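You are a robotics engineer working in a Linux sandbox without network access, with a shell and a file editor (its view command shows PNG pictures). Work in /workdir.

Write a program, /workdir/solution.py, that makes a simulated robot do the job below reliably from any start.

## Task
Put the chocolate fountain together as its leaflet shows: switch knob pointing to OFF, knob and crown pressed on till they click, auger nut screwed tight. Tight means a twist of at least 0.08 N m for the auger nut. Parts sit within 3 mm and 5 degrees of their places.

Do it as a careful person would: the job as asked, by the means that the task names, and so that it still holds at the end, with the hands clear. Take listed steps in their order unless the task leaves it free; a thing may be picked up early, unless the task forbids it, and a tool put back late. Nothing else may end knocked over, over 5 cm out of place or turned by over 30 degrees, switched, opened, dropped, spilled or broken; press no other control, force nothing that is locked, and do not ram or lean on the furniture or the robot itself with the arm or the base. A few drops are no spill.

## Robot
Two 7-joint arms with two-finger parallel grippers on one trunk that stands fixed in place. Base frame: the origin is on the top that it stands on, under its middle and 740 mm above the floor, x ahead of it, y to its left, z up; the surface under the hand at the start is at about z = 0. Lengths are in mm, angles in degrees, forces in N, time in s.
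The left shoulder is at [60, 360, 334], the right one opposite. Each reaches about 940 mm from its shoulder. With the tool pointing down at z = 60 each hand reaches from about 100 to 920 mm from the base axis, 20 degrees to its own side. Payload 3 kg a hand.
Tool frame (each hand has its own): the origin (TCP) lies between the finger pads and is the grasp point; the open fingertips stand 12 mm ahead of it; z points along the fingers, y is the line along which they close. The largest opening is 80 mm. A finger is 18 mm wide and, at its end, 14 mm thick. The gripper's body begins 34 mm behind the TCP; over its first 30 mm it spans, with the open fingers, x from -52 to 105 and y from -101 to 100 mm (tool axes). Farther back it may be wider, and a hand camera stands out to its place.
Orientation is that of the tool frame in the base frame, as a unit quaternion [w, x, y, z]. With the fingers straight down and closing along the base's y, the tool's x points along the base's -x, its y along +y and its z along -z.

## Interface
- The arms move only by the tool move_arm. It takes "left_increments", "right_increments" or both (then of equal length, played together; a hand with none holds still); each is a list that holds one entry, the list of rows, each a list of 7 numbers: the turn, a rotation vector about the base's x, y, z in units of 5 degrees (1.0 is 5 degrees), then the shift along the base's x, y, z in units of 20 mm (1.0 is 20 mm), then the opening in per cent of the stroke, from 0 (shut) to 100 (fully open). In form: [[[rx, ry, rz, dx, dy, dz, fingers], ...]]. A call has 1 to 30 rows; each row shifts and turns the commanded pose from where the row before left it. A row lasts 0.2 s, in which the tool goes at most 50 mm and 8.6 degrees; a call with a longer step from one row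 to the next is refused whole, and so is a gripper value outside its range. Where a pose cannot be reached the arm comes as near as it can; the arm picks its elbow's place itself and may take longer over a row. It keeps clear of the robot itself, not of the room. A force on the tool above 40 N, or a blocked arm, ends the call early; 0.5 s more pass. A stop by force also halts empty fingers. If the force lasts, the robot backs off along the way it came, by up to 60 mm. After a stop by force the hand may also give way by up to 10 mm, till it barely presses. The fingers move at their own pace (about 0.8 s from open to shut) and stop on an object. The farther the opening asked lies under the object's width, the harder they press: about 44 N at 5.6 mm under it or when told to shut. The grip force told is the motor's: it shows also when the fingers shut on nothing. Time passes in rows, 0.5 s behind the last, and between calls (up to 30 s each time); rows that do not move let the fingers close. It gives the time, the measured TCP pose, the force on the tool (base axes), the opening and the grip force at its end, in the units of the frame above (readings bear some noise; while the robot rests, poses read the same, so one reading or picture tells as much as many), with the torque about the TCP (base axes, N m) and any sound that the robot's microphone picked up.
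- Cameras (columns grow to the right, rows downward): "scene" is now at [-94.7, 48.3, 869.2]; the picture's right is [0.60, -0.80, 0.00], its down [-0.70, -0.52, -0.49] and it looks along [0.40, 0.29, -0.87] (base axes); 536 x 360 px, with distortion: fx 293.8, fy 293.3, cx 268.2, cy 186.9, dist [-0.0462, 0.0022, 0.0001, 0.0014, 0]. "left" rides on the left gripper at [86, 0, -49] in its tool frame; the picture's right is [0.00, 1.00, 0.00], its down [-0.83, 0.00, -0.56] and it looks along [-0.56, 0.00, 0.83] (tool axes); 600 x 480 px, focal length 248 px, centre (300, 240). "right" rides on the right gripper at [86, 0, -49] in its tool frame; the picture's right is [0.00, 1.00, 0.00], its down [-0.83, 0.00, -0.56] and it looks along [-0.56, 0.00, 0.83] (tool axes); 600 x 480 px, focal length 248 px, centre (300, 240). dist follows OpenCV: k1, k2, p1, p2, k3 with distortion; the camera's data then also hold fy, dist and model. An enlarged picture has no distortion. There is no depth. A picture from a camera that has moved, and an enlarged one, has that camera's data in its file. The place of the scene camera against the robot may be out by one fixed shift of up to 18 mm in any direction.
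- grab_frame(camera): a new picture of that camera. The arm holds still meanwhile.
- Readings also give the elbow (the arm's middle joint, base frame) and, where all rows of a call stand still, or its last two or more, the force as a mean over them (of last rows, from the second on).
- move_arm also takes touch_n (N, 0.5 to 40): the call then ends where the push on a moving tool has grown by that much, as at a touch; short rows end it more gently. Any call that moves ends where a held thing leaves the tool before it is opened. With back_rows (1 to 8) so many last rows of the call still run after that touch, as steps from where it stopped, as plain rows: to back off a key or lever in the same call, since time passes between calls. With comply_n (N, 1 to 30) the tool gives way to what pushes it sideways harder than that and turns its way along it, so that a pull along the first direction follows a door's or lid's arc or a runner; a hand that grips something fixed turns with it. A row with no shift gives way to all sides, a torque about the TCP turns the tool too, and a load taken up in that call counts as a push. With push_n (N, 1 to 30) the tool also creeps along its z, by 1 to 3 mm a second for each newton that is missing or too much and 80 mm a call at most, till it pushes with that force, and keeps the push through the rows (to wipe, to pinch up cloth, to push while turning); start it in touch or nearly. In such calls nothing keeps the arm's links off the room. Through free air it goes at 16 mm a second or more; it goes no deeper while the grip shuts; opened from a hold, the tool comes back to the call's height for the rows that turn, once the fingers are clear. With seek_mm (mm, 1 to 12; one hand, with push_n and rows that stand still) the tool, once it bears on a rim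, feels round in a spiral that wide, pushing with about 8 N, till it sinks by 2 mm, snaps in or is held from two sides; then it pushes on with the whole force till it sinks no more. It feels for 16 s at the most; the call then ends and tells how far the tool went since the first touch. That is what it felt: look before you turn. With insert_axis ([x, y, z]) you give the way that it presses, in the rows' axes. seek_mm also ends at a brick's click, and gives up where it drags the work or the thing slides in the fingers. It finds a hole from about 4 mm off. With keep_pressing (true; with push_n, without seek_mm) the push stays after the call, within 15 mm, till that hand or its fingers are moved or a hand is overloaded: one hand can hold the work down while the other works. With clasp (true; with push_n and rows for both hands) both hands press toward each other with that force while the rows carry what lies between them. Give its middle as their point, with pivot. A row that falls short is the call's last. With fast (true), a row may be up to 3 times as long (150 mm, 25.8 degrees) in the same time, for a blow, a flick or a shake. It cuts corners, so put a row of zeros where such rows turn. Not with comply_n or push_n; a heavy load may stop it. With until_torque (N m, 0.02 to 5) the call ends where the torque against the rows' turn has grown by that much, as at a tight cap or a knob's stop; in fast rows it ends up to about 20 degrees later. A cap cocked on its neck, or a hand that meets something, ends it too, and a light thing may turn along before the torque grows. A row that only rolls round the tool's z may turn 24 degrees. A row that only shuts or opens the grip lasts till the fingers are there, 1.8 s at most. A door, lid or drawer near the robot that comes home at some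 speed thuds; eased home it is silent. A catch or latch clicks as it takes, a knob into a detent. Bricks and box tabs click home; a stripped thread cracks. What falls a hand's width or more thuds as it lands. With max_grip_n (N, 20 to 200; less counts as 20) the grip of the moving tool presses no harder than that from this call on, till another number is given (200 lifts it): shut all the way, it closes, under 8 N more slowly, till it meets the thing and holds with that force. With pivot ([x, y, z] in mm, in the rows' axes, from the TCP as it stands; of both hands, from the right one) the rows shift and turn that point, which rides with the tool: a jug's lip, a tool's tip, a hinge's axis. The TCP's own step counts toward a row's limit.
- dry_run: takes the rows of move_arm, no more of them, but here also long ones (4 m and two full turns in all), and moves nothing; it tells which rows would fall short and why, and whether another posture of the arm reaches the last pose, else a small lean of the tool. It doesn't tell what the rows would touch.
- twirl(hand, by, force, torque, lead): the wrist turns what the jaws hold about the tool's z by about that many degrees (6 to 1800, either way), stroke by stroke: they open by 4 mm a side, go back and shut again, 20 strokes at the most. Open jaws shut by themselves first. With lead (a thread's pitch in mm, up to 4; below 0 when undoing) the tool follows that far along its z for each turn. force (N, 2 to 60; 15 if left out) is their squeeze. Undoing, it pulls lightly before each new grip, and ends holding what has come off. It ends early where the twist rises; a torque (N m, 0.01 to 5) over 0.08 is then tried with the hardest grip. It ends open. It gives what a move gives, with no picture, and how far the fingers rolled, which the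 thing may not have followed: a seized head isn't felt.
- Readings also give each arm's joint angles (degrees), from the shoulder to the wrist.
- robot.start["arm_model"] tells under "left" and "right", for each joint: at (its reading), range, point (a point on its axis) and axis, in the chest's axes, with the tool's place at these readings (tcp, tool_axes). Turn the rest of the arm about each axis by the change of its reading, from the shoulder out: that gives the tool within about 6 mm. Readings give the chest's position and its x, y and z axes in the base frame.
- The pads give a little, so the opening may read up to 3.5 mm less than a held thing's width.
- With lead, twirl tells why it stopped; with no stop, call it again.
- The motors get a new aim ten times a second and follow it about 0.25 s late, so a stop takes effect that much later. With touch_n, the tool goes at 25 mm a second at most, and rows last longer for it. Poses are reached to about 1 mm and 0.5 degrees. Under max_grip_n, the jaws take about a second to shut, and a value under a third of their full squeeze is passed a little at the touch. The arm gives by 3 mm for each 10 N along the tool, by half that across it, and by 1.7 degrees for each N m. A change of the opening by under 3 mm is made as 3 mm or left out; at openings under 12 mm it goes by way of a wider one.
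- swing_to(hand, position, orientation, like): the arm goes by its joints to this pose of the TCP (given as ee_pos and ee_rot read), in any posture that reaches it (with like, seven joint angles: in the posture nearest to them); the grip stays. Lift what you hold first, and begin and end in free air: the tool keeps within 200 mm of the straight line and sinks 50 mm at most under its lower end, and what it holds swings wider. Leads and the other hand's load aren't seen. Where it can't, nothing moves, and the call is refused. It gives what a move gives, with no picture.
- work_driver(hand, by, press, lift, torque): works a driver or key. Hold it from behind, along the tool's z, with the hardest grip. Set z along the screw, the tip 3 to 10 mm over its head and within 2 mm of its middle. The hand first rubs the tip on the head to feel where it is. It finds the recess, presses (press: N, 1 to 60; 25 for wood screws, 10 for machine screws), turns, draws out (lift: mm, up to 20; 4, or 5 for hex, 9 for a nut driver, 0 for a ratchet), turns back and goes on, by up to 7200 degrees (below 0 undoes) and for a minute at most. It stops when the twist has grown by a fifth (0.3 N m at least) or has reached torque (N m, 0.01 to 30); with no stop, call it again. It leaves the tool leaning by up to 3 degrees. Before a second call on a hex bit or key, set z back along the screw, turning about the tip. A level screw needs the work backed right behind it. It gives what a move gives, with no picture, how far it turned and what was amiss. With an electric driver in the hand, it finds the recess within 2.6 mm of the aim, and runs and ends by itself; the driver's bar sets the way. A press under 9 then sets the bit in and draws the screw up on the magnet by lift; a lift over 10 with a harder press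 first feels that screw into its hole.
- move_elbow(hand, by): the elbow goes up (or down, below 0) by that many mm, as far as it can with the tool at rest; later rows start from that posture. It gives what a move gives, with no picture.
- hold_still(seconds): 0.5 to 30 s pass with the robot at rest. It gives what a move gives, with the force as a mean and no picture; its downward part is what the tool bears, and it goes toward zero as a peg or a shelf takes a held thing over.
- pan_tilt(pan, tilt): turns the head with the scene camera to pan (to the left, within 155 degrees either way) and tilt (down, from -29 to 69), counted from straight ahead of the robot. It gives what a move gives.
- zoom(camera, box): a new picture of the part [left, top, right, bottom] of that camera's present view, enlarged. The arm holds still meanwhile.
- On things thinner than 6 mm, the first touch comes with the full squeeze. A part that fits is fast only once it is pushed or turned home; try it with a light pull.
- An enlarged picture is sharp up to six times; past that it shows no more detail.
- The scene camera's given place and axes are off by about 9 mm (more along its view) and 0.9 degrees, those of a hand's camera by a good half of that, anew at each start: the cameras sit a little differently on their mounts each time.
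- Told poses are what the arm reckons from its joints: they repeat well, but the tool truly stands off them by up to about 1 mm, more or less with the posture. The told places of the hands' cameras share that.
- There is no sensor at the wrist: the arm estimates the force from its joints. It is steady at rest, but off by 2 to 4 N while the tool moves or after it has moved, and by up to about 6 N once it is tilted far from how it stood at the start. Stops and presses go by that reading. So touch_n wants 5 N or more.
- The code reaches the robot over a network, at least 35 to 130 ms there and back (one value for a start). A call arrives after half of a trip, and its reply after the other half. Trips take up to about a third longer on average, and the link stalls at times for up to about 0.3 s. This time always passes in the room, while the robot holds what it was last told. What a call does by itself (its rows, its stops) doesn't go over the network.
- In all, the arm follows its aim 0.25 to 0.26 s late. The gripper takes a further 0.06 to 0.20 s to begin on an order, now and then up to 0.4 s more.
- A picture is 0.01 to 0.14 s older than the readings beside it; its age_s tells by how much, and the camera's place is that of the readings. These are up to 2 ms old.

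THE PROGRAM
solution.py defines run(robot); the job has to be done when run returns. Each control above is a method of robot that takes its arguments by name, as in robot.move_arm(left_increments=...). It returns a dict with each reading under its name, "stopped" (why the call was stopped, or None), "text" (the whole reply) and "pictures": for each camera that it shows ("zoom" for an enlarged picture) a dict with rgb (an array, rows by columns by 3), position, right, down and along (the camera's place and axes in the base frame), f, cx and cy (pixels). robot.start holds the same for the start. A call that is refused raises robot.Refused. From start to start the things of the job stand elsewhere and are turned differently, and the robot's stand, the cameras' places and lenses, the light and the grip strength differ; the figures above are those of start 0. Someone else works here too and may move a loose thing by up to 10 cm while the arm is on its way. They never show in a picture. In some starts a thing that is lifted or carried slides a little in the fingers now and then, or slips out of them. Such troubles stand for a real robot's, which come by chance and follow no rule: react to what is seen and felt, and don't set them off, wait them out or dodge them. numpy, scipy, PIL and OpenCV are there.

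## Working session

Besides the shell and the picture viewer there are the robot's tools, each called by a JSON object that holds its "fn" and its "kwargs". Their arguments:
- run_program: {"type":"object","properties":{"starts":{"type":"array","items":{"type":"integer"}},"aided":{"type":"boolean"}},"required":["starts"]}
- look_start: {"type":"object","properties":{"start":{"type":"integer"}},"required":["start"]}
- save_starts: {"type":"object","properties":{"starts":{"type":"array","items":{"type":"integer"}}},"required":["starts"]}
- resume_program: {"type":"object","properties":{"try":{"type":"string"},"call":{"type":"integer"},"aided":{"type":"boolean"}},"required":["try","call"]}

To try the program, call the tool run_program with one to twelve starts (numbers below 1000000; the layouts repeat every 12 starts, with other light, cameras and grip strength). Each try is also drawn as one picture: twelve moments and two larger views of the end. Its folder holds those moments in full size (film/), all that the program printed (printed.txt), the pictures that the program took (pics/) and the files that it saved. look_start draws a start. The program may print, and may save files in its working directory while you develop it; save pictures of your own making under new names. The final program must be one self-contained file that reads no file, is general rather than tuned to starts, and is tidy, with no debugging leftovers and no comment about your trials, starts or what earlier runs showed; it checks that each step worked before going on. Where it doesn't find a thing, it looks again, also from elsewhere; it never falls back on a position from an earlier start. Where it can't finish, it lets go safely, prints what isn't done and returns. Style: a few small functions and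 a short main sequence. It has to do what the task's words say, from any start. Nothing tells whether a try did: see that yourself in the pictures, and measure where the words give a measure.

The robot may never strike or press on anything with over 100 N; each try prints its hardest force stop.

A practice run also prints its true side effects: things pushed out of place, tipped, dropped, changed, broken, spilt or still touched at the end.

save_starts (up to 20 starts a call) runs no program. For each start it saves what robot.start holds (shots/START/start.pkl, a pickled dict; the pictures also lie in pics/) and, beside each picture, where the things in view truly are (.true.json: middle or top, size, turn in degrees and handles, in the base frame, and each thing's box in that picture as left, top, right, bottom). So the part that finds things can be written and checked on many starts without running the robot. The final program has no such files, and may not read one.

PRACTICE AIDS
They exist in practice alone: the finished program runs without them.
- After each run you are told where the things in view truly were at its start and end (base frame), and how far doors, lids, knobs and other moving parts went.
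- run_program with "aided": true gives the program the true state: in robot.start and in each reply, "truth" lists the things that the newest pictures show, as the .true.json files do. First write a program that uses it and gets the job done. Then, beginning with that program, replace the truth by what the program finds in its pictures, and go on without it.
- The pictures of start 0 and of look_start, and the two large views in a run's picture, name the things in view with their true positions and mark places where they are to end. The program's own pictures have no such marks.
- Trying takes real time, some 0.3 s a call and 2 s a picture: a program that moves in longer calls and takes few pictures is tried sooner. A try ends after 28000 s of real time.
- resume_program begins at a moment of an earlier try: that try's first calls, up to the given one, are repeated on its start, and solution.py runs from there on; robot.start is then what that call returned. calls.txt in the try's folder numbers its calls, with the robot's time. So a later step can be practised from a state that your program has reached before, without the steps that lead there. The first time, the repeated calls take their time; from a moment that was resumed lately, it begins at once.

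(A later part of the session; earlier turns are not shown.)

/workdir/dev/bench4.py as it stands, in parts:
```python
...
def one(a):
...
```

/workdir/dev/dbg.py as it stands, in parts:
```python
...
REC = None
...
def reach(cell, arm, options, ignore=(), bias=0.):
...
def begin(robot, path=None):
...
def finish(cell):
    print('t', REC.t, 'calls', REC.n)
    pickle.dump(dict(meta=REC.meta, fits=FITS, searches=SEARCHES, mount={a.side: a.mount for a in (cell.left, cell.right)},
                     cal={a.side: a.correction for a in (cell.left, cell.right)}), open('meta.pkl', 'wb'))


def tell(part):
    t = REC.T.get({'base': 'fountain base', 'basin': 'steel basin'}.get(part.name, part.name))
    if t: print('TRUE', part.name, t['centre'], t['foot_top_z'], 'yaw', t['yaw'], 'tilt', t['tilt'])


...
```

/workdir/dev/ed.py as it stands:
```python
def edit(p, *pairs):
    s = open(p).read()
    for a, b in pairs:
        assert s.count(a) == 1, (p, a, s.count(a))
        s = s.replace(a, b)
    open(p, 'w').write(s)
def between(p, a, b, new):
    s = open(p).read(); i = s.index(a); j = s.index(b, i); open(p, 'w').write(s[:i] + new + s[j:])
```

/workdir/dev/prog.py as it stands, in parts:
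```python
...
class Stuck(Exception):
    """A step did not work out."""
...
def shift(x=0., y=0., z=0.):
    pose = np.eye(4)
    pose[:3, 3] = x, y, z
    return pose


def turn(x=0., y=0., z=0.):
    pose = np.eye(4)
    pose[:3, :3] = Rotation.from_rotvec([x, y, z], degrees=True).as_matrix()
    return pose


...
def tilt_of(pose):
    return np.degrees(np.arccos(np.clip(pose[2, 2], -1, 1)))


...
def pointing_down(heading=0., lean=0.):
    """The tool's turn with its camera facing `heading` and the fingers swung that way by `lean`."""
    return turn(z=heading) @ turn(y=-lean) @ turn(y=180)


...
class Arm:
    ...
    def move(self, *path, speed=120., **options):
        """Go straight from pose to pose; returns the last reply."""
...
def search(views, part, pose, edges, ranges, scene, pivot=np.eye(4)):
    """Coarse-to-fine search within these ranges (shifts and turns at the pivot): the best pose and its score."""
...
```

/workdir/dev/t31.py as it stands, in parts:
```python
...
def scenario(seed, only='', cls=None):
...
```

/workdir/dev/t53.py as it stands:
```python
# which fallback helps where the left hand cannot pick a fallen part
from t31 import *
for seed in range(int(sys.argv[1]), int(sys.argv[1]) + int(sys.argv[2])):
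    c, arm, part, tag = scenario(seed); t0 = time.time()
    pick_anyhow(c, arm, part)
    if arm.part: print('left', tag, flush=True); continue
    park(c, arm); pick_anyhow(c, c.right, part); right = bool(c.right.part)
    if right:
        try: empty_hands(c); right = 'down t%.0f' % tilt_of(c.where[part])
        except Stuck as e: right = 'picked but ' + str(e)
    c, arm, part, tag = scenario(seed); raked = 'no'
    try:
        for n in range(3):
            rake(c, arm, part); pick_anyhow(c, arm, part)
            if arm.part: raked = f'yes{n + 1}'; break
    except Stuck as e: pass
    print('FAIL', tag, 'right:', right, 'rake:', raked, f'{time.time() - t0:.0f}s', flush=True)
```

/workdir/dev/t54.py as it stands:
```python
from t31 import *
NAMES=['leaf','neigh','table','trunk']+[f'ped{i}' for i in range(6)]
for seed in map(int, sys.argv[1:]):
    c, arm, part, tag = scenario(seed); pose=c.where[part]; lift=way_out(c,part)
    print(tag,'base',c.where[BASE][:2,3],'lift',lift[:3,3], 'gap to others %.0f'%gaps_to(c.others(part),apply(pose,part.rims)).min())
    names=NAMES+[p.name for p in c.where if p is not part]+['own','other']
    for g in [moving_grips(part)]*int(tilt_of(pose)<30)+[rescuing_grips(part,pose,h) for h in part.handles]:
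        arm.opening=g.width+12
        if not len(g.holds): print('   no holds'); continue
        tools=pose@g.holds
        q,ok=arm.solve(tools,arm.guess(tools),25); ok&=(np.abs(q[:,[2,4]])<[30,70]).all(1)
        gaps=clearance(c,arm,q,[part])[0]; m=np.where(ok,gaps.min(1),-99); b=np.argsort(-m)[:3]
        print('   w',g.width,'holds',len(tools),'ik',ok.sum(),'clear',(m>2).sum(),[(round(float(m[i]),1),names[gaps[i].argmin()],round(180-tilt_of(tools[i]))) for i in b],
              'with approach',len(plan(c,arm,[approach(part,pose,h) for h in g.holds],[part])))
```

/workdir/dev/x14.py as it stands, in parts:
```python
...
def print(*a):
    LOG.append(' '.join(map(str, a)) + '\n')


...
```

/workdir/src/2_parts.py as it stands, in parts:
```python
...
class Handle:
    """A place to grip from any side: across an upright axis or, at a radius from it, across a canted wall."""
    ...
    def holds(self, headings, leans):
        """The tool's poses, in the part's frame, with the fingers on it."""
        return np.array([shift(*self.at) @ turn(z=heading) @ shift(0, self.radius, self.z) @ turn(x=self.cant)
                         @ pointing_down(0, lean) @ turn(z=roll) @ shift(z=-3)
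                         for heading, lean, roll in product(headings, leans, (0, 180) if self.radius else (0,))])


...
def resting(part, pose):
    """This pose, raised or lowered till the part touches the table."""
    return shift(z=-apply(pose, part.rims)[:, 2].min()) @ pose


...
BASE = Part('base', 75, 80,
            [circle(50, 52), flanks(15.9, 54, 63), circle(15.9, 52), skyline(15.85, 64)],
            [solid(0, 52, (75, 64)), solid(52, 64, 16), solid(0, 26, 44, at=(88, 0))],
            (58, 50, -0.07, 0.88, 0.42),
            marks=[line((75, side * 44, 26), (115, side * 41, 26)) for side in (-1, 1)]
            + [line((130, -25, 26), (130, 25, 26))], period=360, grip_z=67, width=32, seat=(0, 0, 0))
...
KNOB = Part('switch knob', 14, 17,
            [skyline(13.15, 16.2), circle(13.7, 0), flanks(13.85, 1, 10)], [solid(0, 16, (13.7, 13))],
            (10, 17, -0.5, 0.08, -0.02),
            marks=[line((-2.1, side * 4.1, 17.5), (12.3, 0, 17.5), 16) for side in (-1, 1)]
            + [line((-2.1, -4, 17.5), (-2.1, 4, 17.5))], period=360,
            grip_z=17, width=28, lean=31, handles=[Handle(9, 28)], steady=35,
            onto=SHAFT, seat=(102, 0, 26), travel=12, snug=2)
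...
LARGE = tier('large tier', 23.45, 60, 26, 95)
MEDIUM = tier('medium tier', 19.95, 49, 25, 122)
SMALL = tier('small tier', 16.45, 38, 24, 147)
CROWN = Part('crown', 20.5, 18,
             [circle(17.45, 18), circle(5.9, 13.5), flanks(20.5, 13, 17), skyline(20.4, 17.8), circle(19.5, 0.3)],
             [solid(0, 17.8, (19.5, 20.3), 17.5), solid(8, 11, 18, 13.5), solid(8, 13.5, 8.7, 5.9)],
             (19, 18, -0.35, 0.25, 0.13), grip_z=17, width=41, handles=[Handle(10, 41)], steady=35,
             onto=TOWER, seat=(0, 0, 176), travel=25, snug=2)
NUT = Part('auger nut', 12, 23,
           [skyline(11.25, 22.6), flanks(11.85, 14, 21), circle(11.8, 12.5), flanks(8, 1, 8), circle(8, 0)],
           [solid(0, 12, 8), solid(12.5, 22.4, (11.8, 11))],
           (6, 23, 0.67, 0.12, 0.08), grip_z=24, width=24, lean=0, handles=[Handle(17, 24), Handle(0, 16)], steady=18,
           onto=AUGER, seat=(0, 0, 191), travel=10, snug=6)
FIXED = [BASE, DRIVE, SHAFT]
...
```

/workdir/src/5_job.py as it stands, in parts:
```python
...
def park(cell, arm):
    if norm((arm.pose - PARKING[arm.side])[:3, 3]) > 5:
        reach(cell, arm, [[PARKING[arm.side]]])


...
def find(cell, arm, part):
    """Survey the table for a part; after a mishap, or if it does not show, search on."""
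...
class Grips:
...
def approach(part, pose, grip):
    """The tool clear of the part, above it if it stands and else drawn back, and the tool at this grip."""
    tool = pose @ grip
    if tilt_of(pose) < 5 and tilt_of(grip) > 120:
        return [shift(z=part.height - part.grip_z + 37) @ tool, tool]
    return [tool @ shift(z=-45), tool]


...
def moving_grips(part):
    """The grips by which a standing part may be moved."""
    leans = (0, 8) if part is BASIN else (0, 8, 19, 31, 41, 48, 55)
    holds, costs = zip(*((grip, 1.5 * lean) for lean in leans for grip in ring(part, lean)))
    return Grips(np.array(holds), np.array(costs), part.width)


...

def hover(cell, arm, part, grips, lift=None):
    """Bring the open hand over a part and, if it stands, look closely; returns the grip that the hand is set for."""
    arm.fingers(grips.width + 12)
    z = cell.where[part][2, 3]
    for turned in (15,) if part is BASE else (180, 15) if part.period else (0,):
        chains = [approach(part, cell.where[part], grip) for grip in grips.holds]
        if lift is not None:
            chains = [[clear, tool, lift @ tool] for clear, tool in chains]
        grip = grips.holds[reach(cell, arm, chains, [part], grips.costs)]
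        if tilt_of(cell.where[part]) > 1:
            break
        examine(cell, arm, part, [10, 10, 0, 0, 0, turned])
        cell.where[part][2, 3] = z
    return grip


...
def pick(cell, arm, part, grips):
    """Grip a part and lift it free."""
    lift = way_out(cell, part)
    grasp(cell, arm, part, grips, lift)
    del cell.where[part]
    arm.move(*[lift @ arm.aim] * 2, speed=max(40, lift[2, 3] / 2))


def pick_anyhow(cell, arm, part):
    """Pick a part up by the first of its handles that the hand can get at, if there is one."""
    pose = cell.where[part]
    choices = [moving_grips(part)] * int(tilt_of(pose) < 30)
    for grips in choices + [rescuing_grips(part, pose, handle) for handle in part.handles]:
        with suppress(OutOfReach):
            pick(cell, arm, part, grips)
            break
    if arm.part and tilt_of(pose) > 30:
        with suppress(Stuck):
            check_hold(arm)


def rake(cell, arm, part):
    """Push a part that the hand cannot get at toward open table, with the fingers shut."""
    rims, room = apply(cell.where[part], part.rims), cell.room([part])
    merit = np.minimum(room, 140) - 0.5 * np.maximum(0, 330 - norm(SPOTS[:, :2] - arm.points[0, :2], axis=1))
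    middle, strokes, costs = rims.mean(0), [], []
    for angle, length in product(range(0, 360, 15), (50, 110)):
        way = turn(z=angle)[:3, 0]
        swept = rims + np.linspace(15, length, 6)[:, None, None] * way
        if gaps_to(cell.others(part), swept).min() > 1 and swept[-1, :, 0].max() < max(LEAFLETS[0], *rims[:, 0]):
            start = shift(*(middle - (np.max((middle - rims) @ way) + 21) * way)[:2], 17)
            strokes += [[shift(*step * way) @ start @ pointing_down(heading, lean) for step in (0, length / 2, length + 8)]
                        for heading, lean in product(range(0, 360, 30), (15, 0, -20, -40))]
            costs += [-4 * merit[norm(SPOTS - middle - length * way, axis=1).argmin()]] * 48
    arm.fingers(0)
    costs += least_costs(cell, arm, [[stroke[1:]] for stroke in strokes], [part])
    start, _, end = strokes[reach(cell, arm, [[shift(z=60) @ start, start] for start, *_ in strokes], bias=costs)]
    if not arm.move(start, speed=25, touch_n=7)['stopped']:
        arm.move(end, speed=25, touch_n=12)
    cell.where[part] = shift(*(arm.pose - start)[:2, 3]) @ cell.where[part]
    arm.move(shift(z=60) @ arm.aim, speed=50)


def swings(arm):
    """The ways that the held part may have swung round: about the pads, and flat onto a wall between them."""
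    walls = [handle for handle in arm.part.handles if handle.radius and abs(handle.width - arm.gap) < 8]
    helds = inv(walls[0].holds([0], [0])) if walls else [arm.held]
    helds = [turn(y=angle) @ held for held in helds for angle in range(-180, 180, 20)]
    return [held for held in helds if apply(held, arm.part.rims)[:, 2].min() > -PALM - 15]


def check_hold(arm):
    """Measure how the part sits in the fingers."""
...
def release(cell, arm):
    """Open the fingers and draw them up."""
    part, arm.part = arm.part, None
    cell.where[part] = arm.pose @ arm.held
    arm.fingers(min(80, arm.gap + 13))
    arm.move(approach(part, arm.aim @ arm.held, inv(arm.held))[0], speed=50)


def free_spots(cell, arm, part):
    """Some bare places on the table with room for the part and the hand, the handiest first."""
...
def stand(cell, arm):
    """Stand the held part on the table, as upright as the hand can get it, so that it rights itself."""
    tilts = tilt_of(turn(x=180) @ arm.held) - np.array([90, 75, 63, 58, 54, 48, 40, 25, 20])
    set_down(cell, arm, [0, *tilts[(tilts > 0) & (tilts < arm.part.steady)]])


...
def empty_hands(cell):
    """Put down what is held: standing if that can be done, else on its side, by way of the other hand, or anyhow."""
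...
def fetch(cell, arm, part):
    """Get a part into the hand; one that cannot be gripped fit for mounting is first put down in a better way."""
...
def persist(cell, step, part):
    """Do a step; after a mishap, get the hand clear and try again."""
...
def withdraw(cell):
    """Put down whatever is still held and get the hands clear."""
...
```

```bash
cd /workdir; PYTHONPATH=dev python3 - <<'E'
from ed import *
edit('src/2_parts.py',
 ("handles=[Handle(9, 28)], steady=35","handles=[Handle(9, 28), Handle(8, 17, cant=90)], steady=35"),
 ("grip_z=17, width=41, handles=[Handle(10, 41)], steady=35,\n","grip_z=17, width=41, steady=35,\n             handles=[Handle(10, 41), Handle(9, 18, cant=90)],\n"),
 ("grip_z=24, width=24, lean=0, handles=[Handle(17, 24), Handle(0, 16)], steady=18,\n","grip_z=24, width=24, lean=0, steady=18,\n           handles=[Handle(17, 24), Handle(0, 16), Handle(11, 25, cant=90)],\n"))
between('src/5_job.py','def rake(','def swings(','')
edit('src/5_job.py',
 ('''    """Pick a part up by the first of its handles that the hand can get at, if there is one."""''','''    """Pick a part up by the first of its handles that the hand can get at; tells whether there was one."""'''),
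 ("""            check_hold(arm)


def swings""","""            check_hold(arm)
    return arm.part is part


def swings"""),
 ("""        pick_anyhow(cell, arm, part)
        if raked := not arm.part:
            rake(cell, arm, part)
        empty_hands(cell)
        if raked or part not in cell.where or tilt_of(cell.where[part]) > 1:
""","""        if not pick_anyhow(cell, arm, part):
            park(cell, arm)
            if not pick_anyhow(cell, cell.right, part):
                break
        empty_hands(cell)
        if part not in cell.where or tilt_of(cell.where[part]) > 1:
"""),
 ("""        if tilt_of(cell.where[part]) > 1:
            break
        examine""","""        if tilt_of(cell.where[part]) > 1 or arm is cell.right:      # its camera is not calibrated
            break
        examine"""))
E
dev/build.sh dev/dbg.py dev/x7.py; cd dev; sed -i '/c, arm, part, tag = scenario(seed); raked/,/except Stuck as e: pass/d; s/, .rake:., raked//' t53.py; cat t53.py | tail -4; export OMP_NUM_THREADS=1 OPENBLAS_NUM_THREADS=1; (timeout 560 python3 t53.py 0 120 > /tmp/a.txt 2>&1 &) ; timeout 560 python3 t53.py 1000 120 > /tmp/b.txt 2>&1; sleep 2; cat /tmp/a.txt /tmp/b.txt | grep -c ^left;  cat /tmp/a.txt /tmp/b.txt | grep -v ^left | cut -c1-200
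```

```text
1677 solution.py
    if right:
        try: empty_hands(c); right = 'down t%.0f' % tilt_of(c.where[part])
        except Stuck as e: right = 'picked but ' + str(e)
    print('FAIL', tag, 'right:', right, f'{time.time() - t0:.0f}s', flush=True)
214
FAIL 7 s111 auger nut lying [243. 378.] ax78 right: False 1s
FAIL 15 s112 auger nut lying [266. 618.] ax53 right: False 1s
FAIL 26 s109 crown lying [219. 489.] ax87 right: False 1s
FAIL 29 s104 auger nut lying [185. 520.] ax67 right: False 1s
FAIL 45 s110 auger nut lying [293. 534.] ax-134 right: False 1s
FAIL 52 s111 auger nut lying [341. 559.] ax-11 right: False 1s
FAIL 57 s112 switch knob over [477. 487.] ax0 right: False 1s
FAIL 85 s104 small tier over [271. 410.] ax-0 right: down t135 4s
FAIL 92 s111 large tier over [291. 365.] ax-0 right: down t135 3s
FAIL 93 s115 auger nut lying [340. 622.] ax20 right: False 1s
FAIL 94 s106 switch knob over [343. 394.] ax0 right: down t135 2s
FAIL 116 s106 auger lying [476. 481.] ax-83 right: False 1s
FAIL 1003 s106 auger lying [281. 417.] ax-11 right: False 1s
FAIL 1017 s115 auger nut lying [443. 541.] ax150 right: False 1s
FAIL 1042 s108 small tier up [446. 383.] ax0 right: down t0 6s
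FAIL 1046 s105 switch knob lying [276. 685.] ax114 right: False 1s
FAIL 1049 s107 auger nut over [310. 543.] ax-0 right: False 1s
FAIL 1054 s104 auger lying [310. 624.] ax4 right: False 1s
FAIL 1058 s104 auger nut lying [273. 604.] ax-31 right: False 1s
FAIL 1062 s111 crown over [222. 523.] ax0 right: False 1s
FAIL 1079 s115 switch knob lying [448. 549.] ax-95 right: False 1s
FAIL 1090 s112 auger lying [361. 387.] ax-4 right: False 1s
FAIL 1093 s112 crown up [317. 396.] ax0 right: down t0 4s
FAIL 1095 s109 switch knob lying [189. 642.] ax133 right: False 1s
FAIL 1104 s104 auger nut up [461. 566.] ax0 right: False 1s
FAIL 1119 s112 crown up [471. 525.] ax0 right: False 1s
```

```bash
cd /workdir/dev; export OMP_NUM_THREADS=1 OPENBLAS_NUM_THREADS=1; python3 t54.py 7 15 26 29 45 93 1046 1058 1095 | cut -c1-200 | grep -v "w 24\|w 16\|w 28\|w 41"
```

```text
7 s111 auger nut lying [243. 378.] ax78 base [385.1 474.3] lift [ 0.  0. 54.] gap to others 60
   no holds
15 s112 auger nut lying [266. 618.] ax53 base [377.1 475.3] lift [16.2  0.  54. ] gap to others 2
   no holds
26 s109 crown lying [219. 489.] ax87 base [372.6 478.2] lift [-14.6  14.6  68.8] gap to others 3
   w 18 holds 388 ik 136 clear 0 [(-3.3, 'basin', 22), (-3.3, 'basin', 22), (-3.3, 'basin', 23)] with approach 0
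29 s104 auger nut lying [185. 520.] ax67 base [352.7 515.5] lift [ 0.  0. 54.] gap to others 22
   no holds
45 s110 auger nut lying [293. 534.] ax-134 base [383.6 466.3] lift [ 0.  0. 54.] gap to others 10
   no holds
93 s115 auger nut lying [340. 622.] ax20 base [365.6 490. ] lift [ 0.  0. 54.] gap to others 48
   no holds
1046 s105 switch knob lying [276. 685.] ax114 base [379.5 479.3] lift [ 0.  0. 58.] gap to others 19
   w 17 holds 388 ik 228 clear 0 [(-3.9, 'basin', 30), (-3.9, 'basin', 30), (-3.9, 'basin', 30)] with approach 0
1058 s104 auger nut lying [273. 604.] ax-31 base [352.7 515.5] lift [ 0.  0. 54.] gap to others 23
   no holds
1095 s109 switch knob lying [189. 642.] ax133 base [372.7 478. ] lift [ 0.  0. 58.] gap to others 15
   w 17 holds 388 ik 220 clear 0 [(-5.1, 'tower', 6), (-5.1, 'tower', 6), (-5.1, 'tower', 6)] with approach 0
```

```bash
cd /workdir/dev; cat > t55.py <<'E'
from t31 import *
def level_grips(part, pose):
    x, y, z = (pose @ shift(z=part.height / 2))[:3, 3]
    ways = np.array(list(product(range(0, 360, 10), range(-50, 51, 10))))
    tools = [shift(x, y, max(z, 13)) @ pointing_down(*way) @ shift(z=-3) for way in ways]
    return Grips(inv(pose) @ tools, np.abs(ways[:, 1]), np.hypot(2 * part.radius, part.height) - 4)
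for seed in (7,15,26,29,45,47,52,57,93,94,1017,1046,1049,1058,1062,1079,1093,1095,1104,1119):
    c, arm, part, tag = scenario(seed); g=level_grips(part,c.where[part])
    try: pick(c,arm,part,g); r='ok'
    except OutOfReach: r='no'
    print(tag,r,flush=True)
E
export OMP_NUM_THREADS=1 OPENBLAS_NUM_THREADS=1; python3 t55.py
```

```text
7 s111 auger nut lying [243. 378.] ax78 ok
15 s112 auger nut lying [266. 618.] ax53 ok
26 s109 crown lying [219. 489.] ax87 no
29 s104 auger nut lying [185. 520.] ax67 ok
45 s110 auger nut lying [293. 534.] ax-134 ok
47 s112 switch knob lying [147. 462.] ax115 ok
52 s111 auger nut lying [341. 559.] ax-11 ok
57 s112 switch knob over [477. 487.] ax0 no
93 s115 auger nut lying [340. 622.] ax20 ok
94 s106 switch knob over [343. 394.] ax0 no
1017 s115 auger nut lying [443. 541.] ax150 no
1046 s105 switch knob lying [276. 685.] ax114 ok
1049 s107 auger nut over [310. 543.] ax-0 no
1058 s104 auger nut lying [273. 604.] ax-31 ok
1062 s111 crown over [222. 523.] ax0 no
1079 s115 switch knob lying [448. 549.] ax-95 ok
1093 s112 crown up [317. 396.] ax0 no
1095 s109 switch knob lying [189. 642.] ax133 no
1104 s104 auger nut up [461. 566.] ax0 no
1119 s112 crown up [471. 525.] ax0 no
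```

```bash
cd /workdir; PYTHONPATH=dev python3 - <<'E'
from ed import *
edit('src/2_parts.py',
 ("handles=[Handle(9, 28), Handle(8, 17, cant=90)], steady=35","handles=[Handle(9, 28)], steady=35"),
 ("grip_z=17, width=41, steady=35,\n             handles=[Handle(10, 41), Handle(9, 18, cant=90)],\n","grip_z=17, width=41, handles=[Handle(10, 41)], steady=35,\n"),
 ("Handle(0, 16), Handle(11, 25, cant=90)]","Handle(0, 16)]"))
edit('src/5_job.py',
 ("def hover(",'''def level_grips(part, pose):
    """Grips with level jaws from all sides: good enough to move a small part, however it comes to sit in them."""
    x, y, z = (pose @ shift(z=part.height / 2))[:3, 3]
    ways = np.array(list(product(range(0, 360, 10), range(-50, 51, 10))))
    tools = [shift(x, y, max(z, 13)) @ pointing_down(*way) @ shift(z=-3) for way in ways]
    return Grips(inv(pose) @ tools, np.abs(ways[:, 1]), np.hypot(2 * part.radius, part.height) - 4)


def hover('''),
 ("""    choices = [moving_grips(part)] * int(tilt_of(pose) < 30)
    for grips in choices + [rescuing_grips(part, pose, handle) for handle in part.handles]:
""","""    choices = [moving_grips(part)] if tilt_of(pose) < 30 else []
    choices += [rescuing_grips(part, pose, handle) for handle in part.handles]
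    choices += [level_grips(part, pose)] if part in (KNOB, CROWN, NUT) else []
    for grips in choices:
"""))
E
cat > dev/x15.py <<'E'


# practice only: turns parts over, then lets the program recover them
import sys
LOG = []


def print(*a):
    LOG.append(' '.join(map(str, a)) + '\n')


def turn_over(cell, arm, part, tilts):
    g, home = moving_grips(part), cell.where[part][:3, 3] * [1, 1, 0]
    keep = g.costs > 1.5 * 40
    pick(cell, arm, part, Grips(g.holds[keep], -3 * g.costs[keep], g.width))
    grip = inv(arm.held)
    axis = np.cross(grip[:3, 2], [0, 0, -1])
    spots = [home, *free_spots(cell, arm, part)[:8]]
    ways = list(product(range(len(spots)), range(0, 360, 30), (4, 20, 40), tilts))
    poses = [shift(*spots[k]) @ shift(z=z) @ turn(z=a) @ resting(part, turn(*t * axis / norm(axis))) for k, a, z, t in ways]
    chains = [[shift(z=40) @ pose @ grip, *approach(part, pose, grip)[::-1]] for pose in poses]
    i = reach(cell, arm, chains, bias=np.array(ways) @ [1, 0, 2, -2] + cell.rng.uniform(0, 60, len(ways)))
    arm.move(chains[i][1], speed=25, touch_n=8)
    release(cell, arm)


def trial(cell, arm, part):
    empty_hands(cell)
    find(cell, arm, part)
    if part not in TURNED:
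        turn_over(cell, arm, part, (80, 85) if part is NUT else (105, 118))
        TURNED.add(part)
        raise Stuck(f'INJECTED flip of {part.name} at row 0: part near {cell.where[part][:3, 3].round()}')
    fetch(cell, arm, part)
    check_hold(arm)
    tell(part)
    print('t RECOVERED', part.name, round(tilt_of(arm.pose @ arm.held)), REC.T[part.name]['tilt'])
    stand(cell, arm)


TURNED = set()
_rescuing, _level = rescuing_grips, level_grips


def run(robot):
    global rescuing_grips
    cell = begin(robot)
    arm = cell.left
    seed = int(REC.start['pictures']['left']['rgb'].sum())
    cell.rng = np.random.default_rng(seed)
    try:
        park(cell, cell.right)
        persist(cell, prepare, BASE)
        for part in TRIALS:
            try:
                rescuing_grips = (lambda *a: Grips(np.zeros((0, 4, 4)), np.zeros(0), 24)) if part is NUT else _rescuing
                persist(cell, trial, part)
            except Stuck:
                print('t FAILED', part.name)
    except Exception:
        LOG.append(traceback.format_exc())
    withdraw(cell)
    finish(cell)
    open('log.txt', 'w').write(''.join(LOG))
    sys.stdout.write(''.join(l[:100].rstrip() + '\n' for l in LOG if l.startswith(('Trouble', 't ', 'Traceback')) and 'INJ' not in l)[-900:])


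_pick_anyhow, _hand_over, _set_down, _lay_down, _check_hold = pick_anyhow, hand_over, set_down, lay_down, check_hold


def pick_anyhow(cell, arm, part):
    global rescuing_grips
    ok = _pick_anyhow(cell, arm, part)
    print('   PICK', arm.side, part.name, ok, 'gap', arm.gap, 'lean', round(180 - tilt_of(arm.pose)))
    if part is NUT: rescuing_grips = _rescuing
    return ok


def check_hold(arm):
    try:
        _check_hold(arm)
        print('   HOLD', arm.side, 'gap', arm.gap, 'rel', round(tilt_of(turn(x=180) @ arm.held)), 'tilt', round(tilt_of(arm.pose @ arm.held)), 'true', REC.T[arm.part.name]['tilt'])
    except Stuck:
        print('   HOLD unseen, gap', arm.gap)
        raise


def hand_over(*a):
    print('   HANDOVER')
    _hand_over(*a)


def set_down(cell, arm, tilts):
    part = arm.part
    _set_down(cell, arm, tilts)
    print('   SETDOWN', arm.side, 'tilt', round(tilt_of(cell.where[part])), 'lean', round(180 - tilt_of(arm.pose)), cell.where[part][:3, 3].round())


def lay_down(*a):
    print('   LAYDOWN')
    _lay_down(*a)


TRIALS = [LARGE, MEDIUM, SMALL, NUT]
E
dev/build.sh dev/dbg.py dev/x15.py
```

```text
1766 solution.py
```

{"fn": "run_program", "kwargs": {"starts": [126,127,128], "aided": true}}

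```text
start 126: the program ran to its end; ended at 2795 s after 1288 calls; force stops 0; side effects: none; picture: runs/057_start126/film.png
truly, at the start (base frame, mm): fountain base middle [353.0, 481.0, 40.0], turned -94.0 degrees; steel basin middle [385.0, 690.0, 22.0], turned -65.0 degrees; auger middle [217.0, 645.0, 79.0], turned -66.0 degrees; tower middle [155.0, 745.0, 65.0], turned -5.0 degrees; large tier middle [400.0, 310.0, 13.0], turned -90.0 degrees; medium tier middle [260.0, 299.0, 13.0], turned -89.0 degrees; small tier middle [310.0, 195.0, 12.0], turned -90.0 degrees; switch knob middle [139.0, 257.0, 9.0], turned -24.0 degrees; crown middle [408.0, 203.0, 9.0], turned -92.0 degrees; auger nut middle [171.0, 430.0, 12.0], turned -95.0 degrees; thumb nut middle [309.0, -76.0, 123.0], turned -90.0 degrees; pump leaflet middle [589.0, 140.0, 133.0], turned -90.0 degrees; thumb nut middle [265.0, 1.0, 123.0], turned -90.0 degrees; clamp ring middle [265.0, -39.0, 116.0], turned -90.0 degrees; pump housing middle [265.0, -67.0, 97.0], turned -90.0 degrees; drying stand middle [217.0, 645.0, 12.0], turned -86.0 degrees
truly, at the end (base frame, mm): fountain base middle [352.0, 485.0, 40.0], turned -92.0 degrees; steel basin middle [385.0, 690.0, 22.0], turned -65.0 degrees; auger middle [217.0, 645.0, 79.0], turned -66.0 degrees; tower middle [155.0, 745.0, 65.0], turned -5.0 degrees; large tier middle [320.0, 814.0, 13.0], turned 60.0 degrees; medium tier middle [92.0, 859.0, 13.0], turned -94.0 degrees; small tier middle [186.0, 963.0, 12.0], turned -157.0 degrees; switch knob middle [139.0, 257.0, 9.0], turned -24.0 degrees; crown middle [408.0, 203.0, 9.0], turned -92.0 degrees; auger nut middle [53.0, 702.0, 12.0], turned 19.0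 degrees; thumb nut middle [309.0, -76.0, 123.0], turned -90.0 degrees; drying stand middle [217.0, 645.0, 12.0], turned -86.0 degrees; thumb nut middle [221.0, -76.0, 123.0], turned -90.0 degrees; clamp ring middle [265.0, -39.0, 116.0], turned -90.0 degrees; pump housing middle [265.0, -67.0, 97.0], turned -90.0 degrees; lock cap middle [265.0, -50.0, 94.0], turned -90.0 degrees
Trouble: the large tier slipped out of the fingers.
Trouble: the large tier slipped out of the fingers.
Trouble: the large tier slipped out of the fingers.
t RECOVERED large tier 0 0
Trouble: the medium tier slipped out of the fingers.
t RECOVERED medium tier 0 0
t RECOVERED small tier 0 0
Trouble: the hand cannot get a good grip on the auger nut.
Trouble: the hand cannot get a good grip on the auger nut.
Trouble: the hand cannot get a good grip on the auger nut.
t RECOVERED auger nut 0 0
t 2794.9 calls 1288

start 127: the program ran to its end; ended at 2113 s after 880 calls; force stops 0; side effects: none; picture: runs/057_start127/film.png
truly, at the start (base frame, mm): fountain base middle [338.0, 490.0, 40.0], turned -90.0 degrees; steel basin middle [385.0, 690.0, 22.0], turned -65.0 degrees; auger middle [220.0, 659.0, 79.0], turned -71.0 degrees; tower middle [116.0, 635.0, 65.0], turned -36.0 degrees; large tier middle [386.0, 336.0, 13.0], turned -92.0 degrees; medium tier middle [195.0, 337.0, 13.0], turned -87.0 degrees; small tier middle [301.0, 213.0, 12.0], turned -96.0 degrees; switch knob middle [135.0, 210.0, 9.0], turned -33.0 degrees; crown middle [418.0, 232.0, 9.0], turned -108.0 degrees; auger nut middle [198.0, 523.0, 12.0], turned -85.0 degrees; pump leaflet middle [589.0, 140.0, 133.0], turned -90.0 degrees; drying stand middle [220.0, 659.0, 12.0], turned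 -91.0 degrees; thumb nut middle [309.0, -76.0, 123.0], turned -90.0 degrees; thumb nut middle [265.0, 1.0, 123.0], turned -90.0 degrees; clamp ring middle [265.0, -39.0, 116.0], turned -90.0 degrees; prize wheel leaflet middle [675.0, -187.0, 133.0], turned 0.0 degrees
truly, at the end (base frame, mm): fountain base middle [338.0, 490.0, 40.0], turned -90.0 degrees; steel basin middle [385.0, 690.0, 22.0], turned -65.0 degrees; auger middle [220.0, 659.0, 79.0], turned -71.0 degrees; tower middle [116.0, 635.0, 65.0], turned -36.0 degrees; large tier middle [124.0, 775.0, 13.0], turned 2.0 degrees; small tier middle [313.0, 202.0, 12.0], turned 97.0 degrees; switch knob middle [135.0, 210.0, 9.0], turned -33.0 degrees; crown middle [418.0, 232.0, 9.0], turned -108.0 degrees; auger nut middle [68.0, 886.0, 12.0], turned 49.0 degrees; thumb nut middle [309.0, -76.0, 123.0], turned -90.0 degrees; drying stand middle [220.0, 659.0, 12.0], turned -91.0 degrees; thumb nut middle [221.0, -76.0, 123.0], turned -90.0 degrees; clamp ring middle [265.0, -39.0, 116.0], turned -90.0 degrees; pump housing middle [265.0, -67.0, 97.0], turned -90.0 degrees; lock cap middle [265.0, -50.0, 94.0], turned -90.0 degrees; coin trap middle [265.0, -50.0, 86.0], turned -90.0 degrees
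t RECOVERED large tier 0 0
t RECOVERED medium tier 0 0
t RECOVERED small tier 0 1
Trouble: the auger nut is not where it was expected.
Trouble: the auger nut is not where it was expected.
Trouble: the auger nut is not where it was expected.
Trouble: the auger nut is not where it was expected.
t RECOVERED auger nut 0 0
t 2112.7 calls 880

start 128: the program ran to its end; ended at 2686 s after 1270 calls; force stops 0; side effects: none; picture: runs/057_start128/film.png
truly, at the start (base frame, mm): fountain base middle [316.0, 471.0, 40.0], turned -91.0 degrees; steel basin middle [385.0, 690.0, 22.0], turned -65.0 degrees; auger middle [181.0, 654.0, 79.0], turned -81.0 degrees; tower middle [202.0, 754.0, 65.0], turned -71.0 degrees; large tier middle [404.0, 312.0, 13.0], turned -94.0 degrees; medium tier middle [250.0, 327.0, 13.0], turned -90.0 degrees; small tier middle [310.0, 195.0, 12.0], turned -90.0 degrees; switch knob middle [126.0, 226.0, 9.0], turned -22.0 degrees; crown middle [392.0, 152.0, 9.0], turned -55.0 degrees; auger nut middle [205.0, 581.0, 12.0], turned -103.0 degrees; thumb nut middle [309.0, -76.0, 123.0], turned -90.0 degrees; thumb nut middle [265.0, 1.0, 123.0], turned -90.0 degrees; pump leaflet middle [589.0, 140.0, 133.0], turned -90.0 degrees; clamp ring middle [265.0, -39.0, 116.0], turned -90.0 degrees; pump housing middle [265.0, -67.0, 97.0], turned -90.0 degrees; thumb nut middle [221.0, -76.0, 123.0], turned -90.0 degrees
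truly, at the end (base frame, mm): fountain base middle [341.0, 478.0, 40.0], turned -88.0 degrees; steel basin middle [385.0, 690.0, 22.0], turned -65.0 degrees; auger middle [181.0, 654.0, 79.0], turned -81.0 degrees; tower middle [202.0, 754.0, 65.0], turned -71.0 degrees; large tier middle [291.0, 862.0, 13.0], turned -22.0 degrees; medium tier middle [79.0, 838.0, 13.0], turned 43.0 degrees; small tier middle [164.0, 942.0, 12.0], turned 100.0 degrees; switch knob middle [126.0, 226.0, 9.0], turned -22.0 degrees; crown middle [392.0, 152.0, 9.0], turned -55.0 degrees; auger nut middle [77.0, 702.0, 12.0], turned -147.0 degrees; thumb nut middle [309.0, -76.0, 123.0], turned -90.0 degrees; drying stand middle [181.0, 654.0, 12.0], turned -101.0 degrees; thumb nut middle [221.0, -76.0, 123.0], turned -90.0 degrees; clamp ring middle [265.0, -39.0, 116.0], turned -90.0 degrees; pump housing middle [265.0, -67.0, 97.0], turned -90.0 degrees; lock cap middle [265.0, -50.0, 94.0], turned -90.0 degrees
t RECOVERED large tier 0 0
t RECOVERED medium tier 0 0
t RECOVERED small tier 0 0
Trouble: the hand cannot get a good grip on the auger nut.
Trouble: the hand cannot get a good grip on the auger nut.
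Trouble: the hand cannot get a good grip on the auger nut.
Trouble: the hand cannot get a good grip on the auger nut.
Trouble: the hand cannot get a good grip on the auger nut.
t FAILED auger nut
t 2686.1 calls 1270
```

```bash
cd /workdir; cat > dev/trial.py <<'E'
import sys,re
for r in sys.argv[1:]:
    print('==',r); out=''
    for l in open(f'/workdir/runs/{r}/log.txt'):
        l=l.strip()
        if 'INJECTED' in l: out+='\nFLIP '+l.split('flip of ')[1].split(' at')[0]+' '
        elif l.startswith('PICK'): w=l.split(); out+=f'P{w[1][0]}({"g"+w[-3]+" l"+w[-1] if "True" in l else "no"}) '
        elif l.startswith('HOLD unseen'): out+='H? '
        elif l.startswith('HOLD'): w=l.split(); out+=f'H{w[1][0]}(g{w[3]} r{w[5]} {w[7]}/{w[9]}) '
        elif l.startswith('SETDOWN'): w=l.split(); out+=f'SET{w[1][0]}(t{w[3]} l{w[5]}) '
        elif l.startswith(('HANDOVER','LAYDOWN')): out+=l+' '
        elif 'any_way_up' in l: out+='awu(t%s %s) '%re.search(r'tilt (\d+) share (\S+)',l).groups()
        elif l.startswith('Trouble'): out+='T:'+l[9:40]+' '
        elif l.startswith('t '): out+=l+' '
    print(out)
E
python3 dev/trial.py 057_start126 057_start127 057_start128
```

```text
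== 057_start126

FLIP large tier awu(t179 0.92) Hl(g11.3 r119 126/125) Pl(g11.3 l46) T:the large tier slipped out of t awu(t180 0.92) T:the large tier slipped out of t awu(t180 0.91) T:the large tier slipped out of t awu(t180 0.91) Hl(g10.3 r114 122/121) Pl(g10.3 l45) SETl(t51 l63) awu(t180 0.92) Hl(g10.3 r115 122/122) Pl(g10.3 l45) SETl(t52 l63) awu(t91 0.30) awu(t0 0.97) Hl(g52.4 r0 0/0) t RECOVERED large tier 0 0 SETl(t0 l0) 
FLIP medium tier awu(t176 0.76) Hl(g8.9 r115 128/130) Pl(g8.9 l38) SETl(t57 l58) awu(t180 0.90) Hl(g9.7 r116 129/128) Pl(g9.7 l45) SETl(t58 l58) awu(t180 0.91) Hl(g4.3 r116 125/125) Pl(g4.3 l45) SETl(t58 l58) awu(t85 0.27) awu(t0 0.95) T:the medium tier slipped out of  awu(t0 0.95) Hl(g45.6 r1 0/0) t RECOVERED medium tier 0 0 SETl(t0 l0) 
FLIP small tier awu(t167 0.63) awu(t180 0.90) Hl(g8.1 r125 136/136) Pl(g8.1 l38) HANDOVER awu(t158 0.94) Hl(g7.6 r121 113/112) Pl(g7.6 l49) HANDOVER Hl(g5.1 r115 54/53) Hr(g38.1 r1 53/53) SETr(t0 l1) Hl(g38.1 r19 0/0) t RECOVERED small tier 0 0 SETl(t0 l19) 
FLIP auger nut awu(t70 0.85) Hl(g22.7 r71 71/70) Pl(g22.7 l0) SETl(t90 l20) awu(t98 0.79) Hl(g22.4 r53 98/97) Pl(g22.4 l46) SETl(t90 l37) awu(t97 0.82) Hl(g22.1 r55 99/97) Pl(g22.1 l45) SETl(t90 l35) awu(t97 0.89) Hl(g22.1 r55 99/97) Pl(g22.1 l44) SETl(t90 l35) awu(t98 0.90) Hl(g22.1 r53 99/97) Pl(g22.1 l45) SETl(t90 l37) awu(t98 0.84) T:the hand cannot get a good grip awu(t98 0.87) Hl(g22.4 r53 99/97) Pl(g22.4 l45) SETl(t90 l37) awu(t97 0.82) Hl(g22.1 r54 99/97) Pl(g22.1 l44) SETl(t90 l36) awu(t96 0.87) Hl(g22.4 r54 98/96) Pl(g22.4 l44) SETl(t90 l36) awu(t95 0.84) Hl(g22.4 r56 99/97) Pl(g22.4 l43) SETl(t90 l34) awu(t97 0.84) Hl(g22.4 r54 99/97) Pl(g22.4 l45) SETl(t90 l36) awu(t97 0.83) T:the hand cannot get a good grip awu(t97 0.89) Hl(g22.1 r54 99/97) Pl(g22.1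 l44) SETl(t90 l36) awu(t97 0.85) Hl(g22.4 r54 99/97) Pl(g22.4 l45) SETl(t90 l36) awu(t97 0.85) Hl(g22.1 r54 99/97) Pl(g22.1 l45) SETl(t90 l36) awu(t97 0.79) Hl(g22.4 r54 99/97) Pl(g22.4 l45) SETl(t90 l36) awu(t98 0.89) Hl(g22.1 r53 98/97) Pl(g22.1 l45) SETl(t90 l37) awu(t98 0.86) T:the hand cannot get a good grip awu(t97 0.87) Hl(g22.4 r54 99/97) Pl(g22.4 l45) SETl(t90 l37) awu(t97 0.79) Hl(g22.4 r54 99/97) Pl(g22.4 l45) SETl(t90 l36) awu(t98 0.87) Hl(g22.1 r53 99/97) Pl(g22.1 l45) SETl(t90 l36) awu(t70 0.87) Hl(g22.4 r24 71/71) Pl(g22.4 l48) SETl(t0 l24) Hl(g21.9 r0 0/0) t RECOVERED auger nut 0 0 SETl(t0 l0) t 2794.9 calls 1288 
== 057_start127

FLIP large tier awu(t180 0.92) Hl(g10.6 r115 123/122) Pl(g10.6 l45) SETl(t52 l63) awu(t50 0.31) awu(t0 0.97) Hl(g52.6 r20 0/0) t RECOVERED large tier 0 0 SETl(t0 l20) 
FLIP medium tier awu(t180 0.90) Hl(g11.4 r119 133/133) Pl(g11.4 l45) SETl(t56 l63) awu(t168 0.45) awu(t180 0.91) Hl(g4.8 r108 113/113) Pl(g4.8 l37) SETl(t50 l58) awu(t180 0.90) Hl(g4.9 r107 114/114) Pl(g4.9 l45) SETl(t49 l58) awu(t180 0.90) Hl(g11.8 r119 134/134) Pl(g11.8 l45) SETl(t56 l63) awu(t84 0.26) awu(t0 0.96) Hl(g45.6 r20 0/0) t RECOVERED medium tier 0 0 SETl(t0 l20) 
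FLIP small tier awu(t170 0.66) awu(t180 0.92) Hl(g4.4 r116 124/124) Pl(g4.4 l37) SETl(t62 l54) awu(t180 0.88) Hl(g7.8 r119 135/134) Pl(g7.8 l45) HANDOVER Hl(g7.6 r119 74/74) Hr(g38.8 r8 75/74) SETr(t0 l8) Hl(g38.4 r19 0/1) t RECOVERED small tier 0 1 SETl(t0 l19) 
FLIP auger nut awu(t25 0.17) awu(t45 0.43) awu(t59 0.44) awu(t41 0.16) awu(t3 0.45) awu(t21 0.44) T:the auger nut is not where it w awu(t25 0.33) awu(t119 0.29) awu(t123 0.41) awu(t41 0.25) awu(t126 0.52) awu(t4 0.22) T:the auger nut is not where it w awu(t145 0.23) awu(t23 0.34) awu(t72 0.18) awu(t56 0.44) awu(t59 0.28) awu(t69 0.08) T:the auger nut is not where it w awu(t80 0.38) awu(t122 0.11) awu(t57 0.03) awu(t58 0.49) awu(t132 0.09) awu(t56 0.43) T:the auger nut is not where it w awu(t180 0.91) Hl(g22.4 r179 179/180) Pl(g22.4 l0) HANDOVER LAYDOWN awu(t180 0.89) Hl(g22.2 r150 180/180) Pl(g22.2 l30) HANDOVER Hl(g22.2 r150 60/60) Hr(g22.0 r8 60/60) SETr(t0 l8) Hl(g22.2 r1 0/0) t RECOVERED auger nut 0 0 SETl(t0 l0) t 2112.7 calls 880 
== 057_start128

FLIP large tier awu(t180 0.91) Hl(g11.7 r119 126/126) Pl(g11.7 l45) SETl(t56 l63) awu(t89 0.31) awu(t0 0.97) Hl(g52.8 r0 0/0) t RECOVERED large tier 0 0 SETl(t0 l0) 
FLIP medium tier awu(t180 0.91) Hl(g7.0 r111 120/120) Pl(g7.0 l45) SETl(t53 l58) awu(t64 0.34) awu(t0 0.95) Hl(g45.5 r1 0/0) t RECOVERED medium tier 0 0 SETl(t0 l0) 
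FLIP small tier awu(t180 0.90) Hl(g8.8 r125 137/137) Pl(g8.8 l37) HANDOVER Hl(g8.8 r124 60/59) Hr(g38.5 r1 59/59) SETr(t0 l0) Hl(g38.7 r8 0/0) t RECOVERED small tier 0 0 SETl(t0 l8) 
FLIP auger nut awu(t70 0.88) Hl(g22.4 r71 71/70) Pl(g22.4 l0) SETl(t90 l19) awu(t96 0.86) Hl(g22.6 r55 99/97) Pl(g22.6 l44) SETl(t90 l35) awu(t96 0.88) Hl(g22.6 r55 99/97) Pl(g22.6 l44) SETl(t90 l35) awu(t97 0.86) Hl(g22.6 r54 99/97) Pl(g22.6 l44) SETl(t90 l36) awu(t97 0.88) Hl(g22.6 r54 99/97) Pl(g22.6 l44) SETl(t90 l36) awu(t97 0.84) T:the hand cannot get a good grip awu(t97 0.85) Hl(g22.6 r61 98/97) Pl(g22.6 l37) SETl(t90 l29) awu(t98 0.86) Hl(g22.6 r54 99/97) Pl(g22.6 l46) SETl(t90 l36) awu(t97 0.86) Hl(g22.6 r54 99/97) Pl(g22.6 l44) SETl(t90 l36) awu(t97 0.86) Hl(g22.6 r55 99/98) Pl(g22.6 l45) SETl(t90 l35) awu(t97 0.87) Hl(g22.4 r54 99/97) Pl(g22.4 l45) SETl(t90 l36) awu(t97 0.89) T:the hand cannot get a good grip awu(t97 0.87) Hl(g22.6 r61 98/97) Pl(g22.6 l37) SETl(t90 l30) awu(t97 0.87) Hl(g22.6 r61 98/97) Pl(g22.6 l37) SETl(t90 l29) awu(t97 0.85) Hl(g22.6 r54 99/97) Pl(g22.6 l45) SETl(t90 l36) awu(t96 0.87) Hl(g22.6 r55 99/97) Pl(g22.6 l44) SETl(t90 l35) awu(t96 0.87) Hl(g22.4 r55 99/97) Pl(g22.4 l44) SETl(t90 l35) awu(t97 0.87) T:the hand cannot get a good grip awu(t97 0.87) Hl(g22.6 r54 98/97) Pl(g22.6 l44) SETl(t90 l36) awu(t97 0.86) Hl(g22.6 r61 99/97) Pl(g22.6 l38) SETl(t90 l29) awu(t98 0.85) Hl(g22.6 r54 99/97) Pl(g22.6 l45) SETl(t90 l37) awu(t97 0.87) Hl(g22.6 r62 99/98) Pl(g22.6 l37) SETl(t90 l28) awu(t97 0.85) Hl(g22.6 r55 98/97) Pl(g22.6 l44) SETl(t90 l35) awu(t97 0.87) T:the hand cannot get a good grip awu(t97 0.88) Hl(g22.6 r54 99/97) Pl(g22.6 l45) SETl(t90 l36) awu(t97 0.88) Hl(g22.6 r54 99/97) Pl(g22.6 l44) SETl(t90 l36) awu(t97 0.88) Hl(g22.6 r61 98/97) Pl(g22.6 l37)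 SETl(t90 l29) awu(t97 0.86) Hl(g22.6 r54 99/97) Pl(g22.6 l44) SETl(t90 l35) awu(t97 0.87) Hl(g22.6 r54 99/97) Pl(g22.6 l45) SETl(t90 l36) awu(t96 0.86) T:the hand cannot get a good grip t FAILED auger nut t 2686.1 calls 1270 
```

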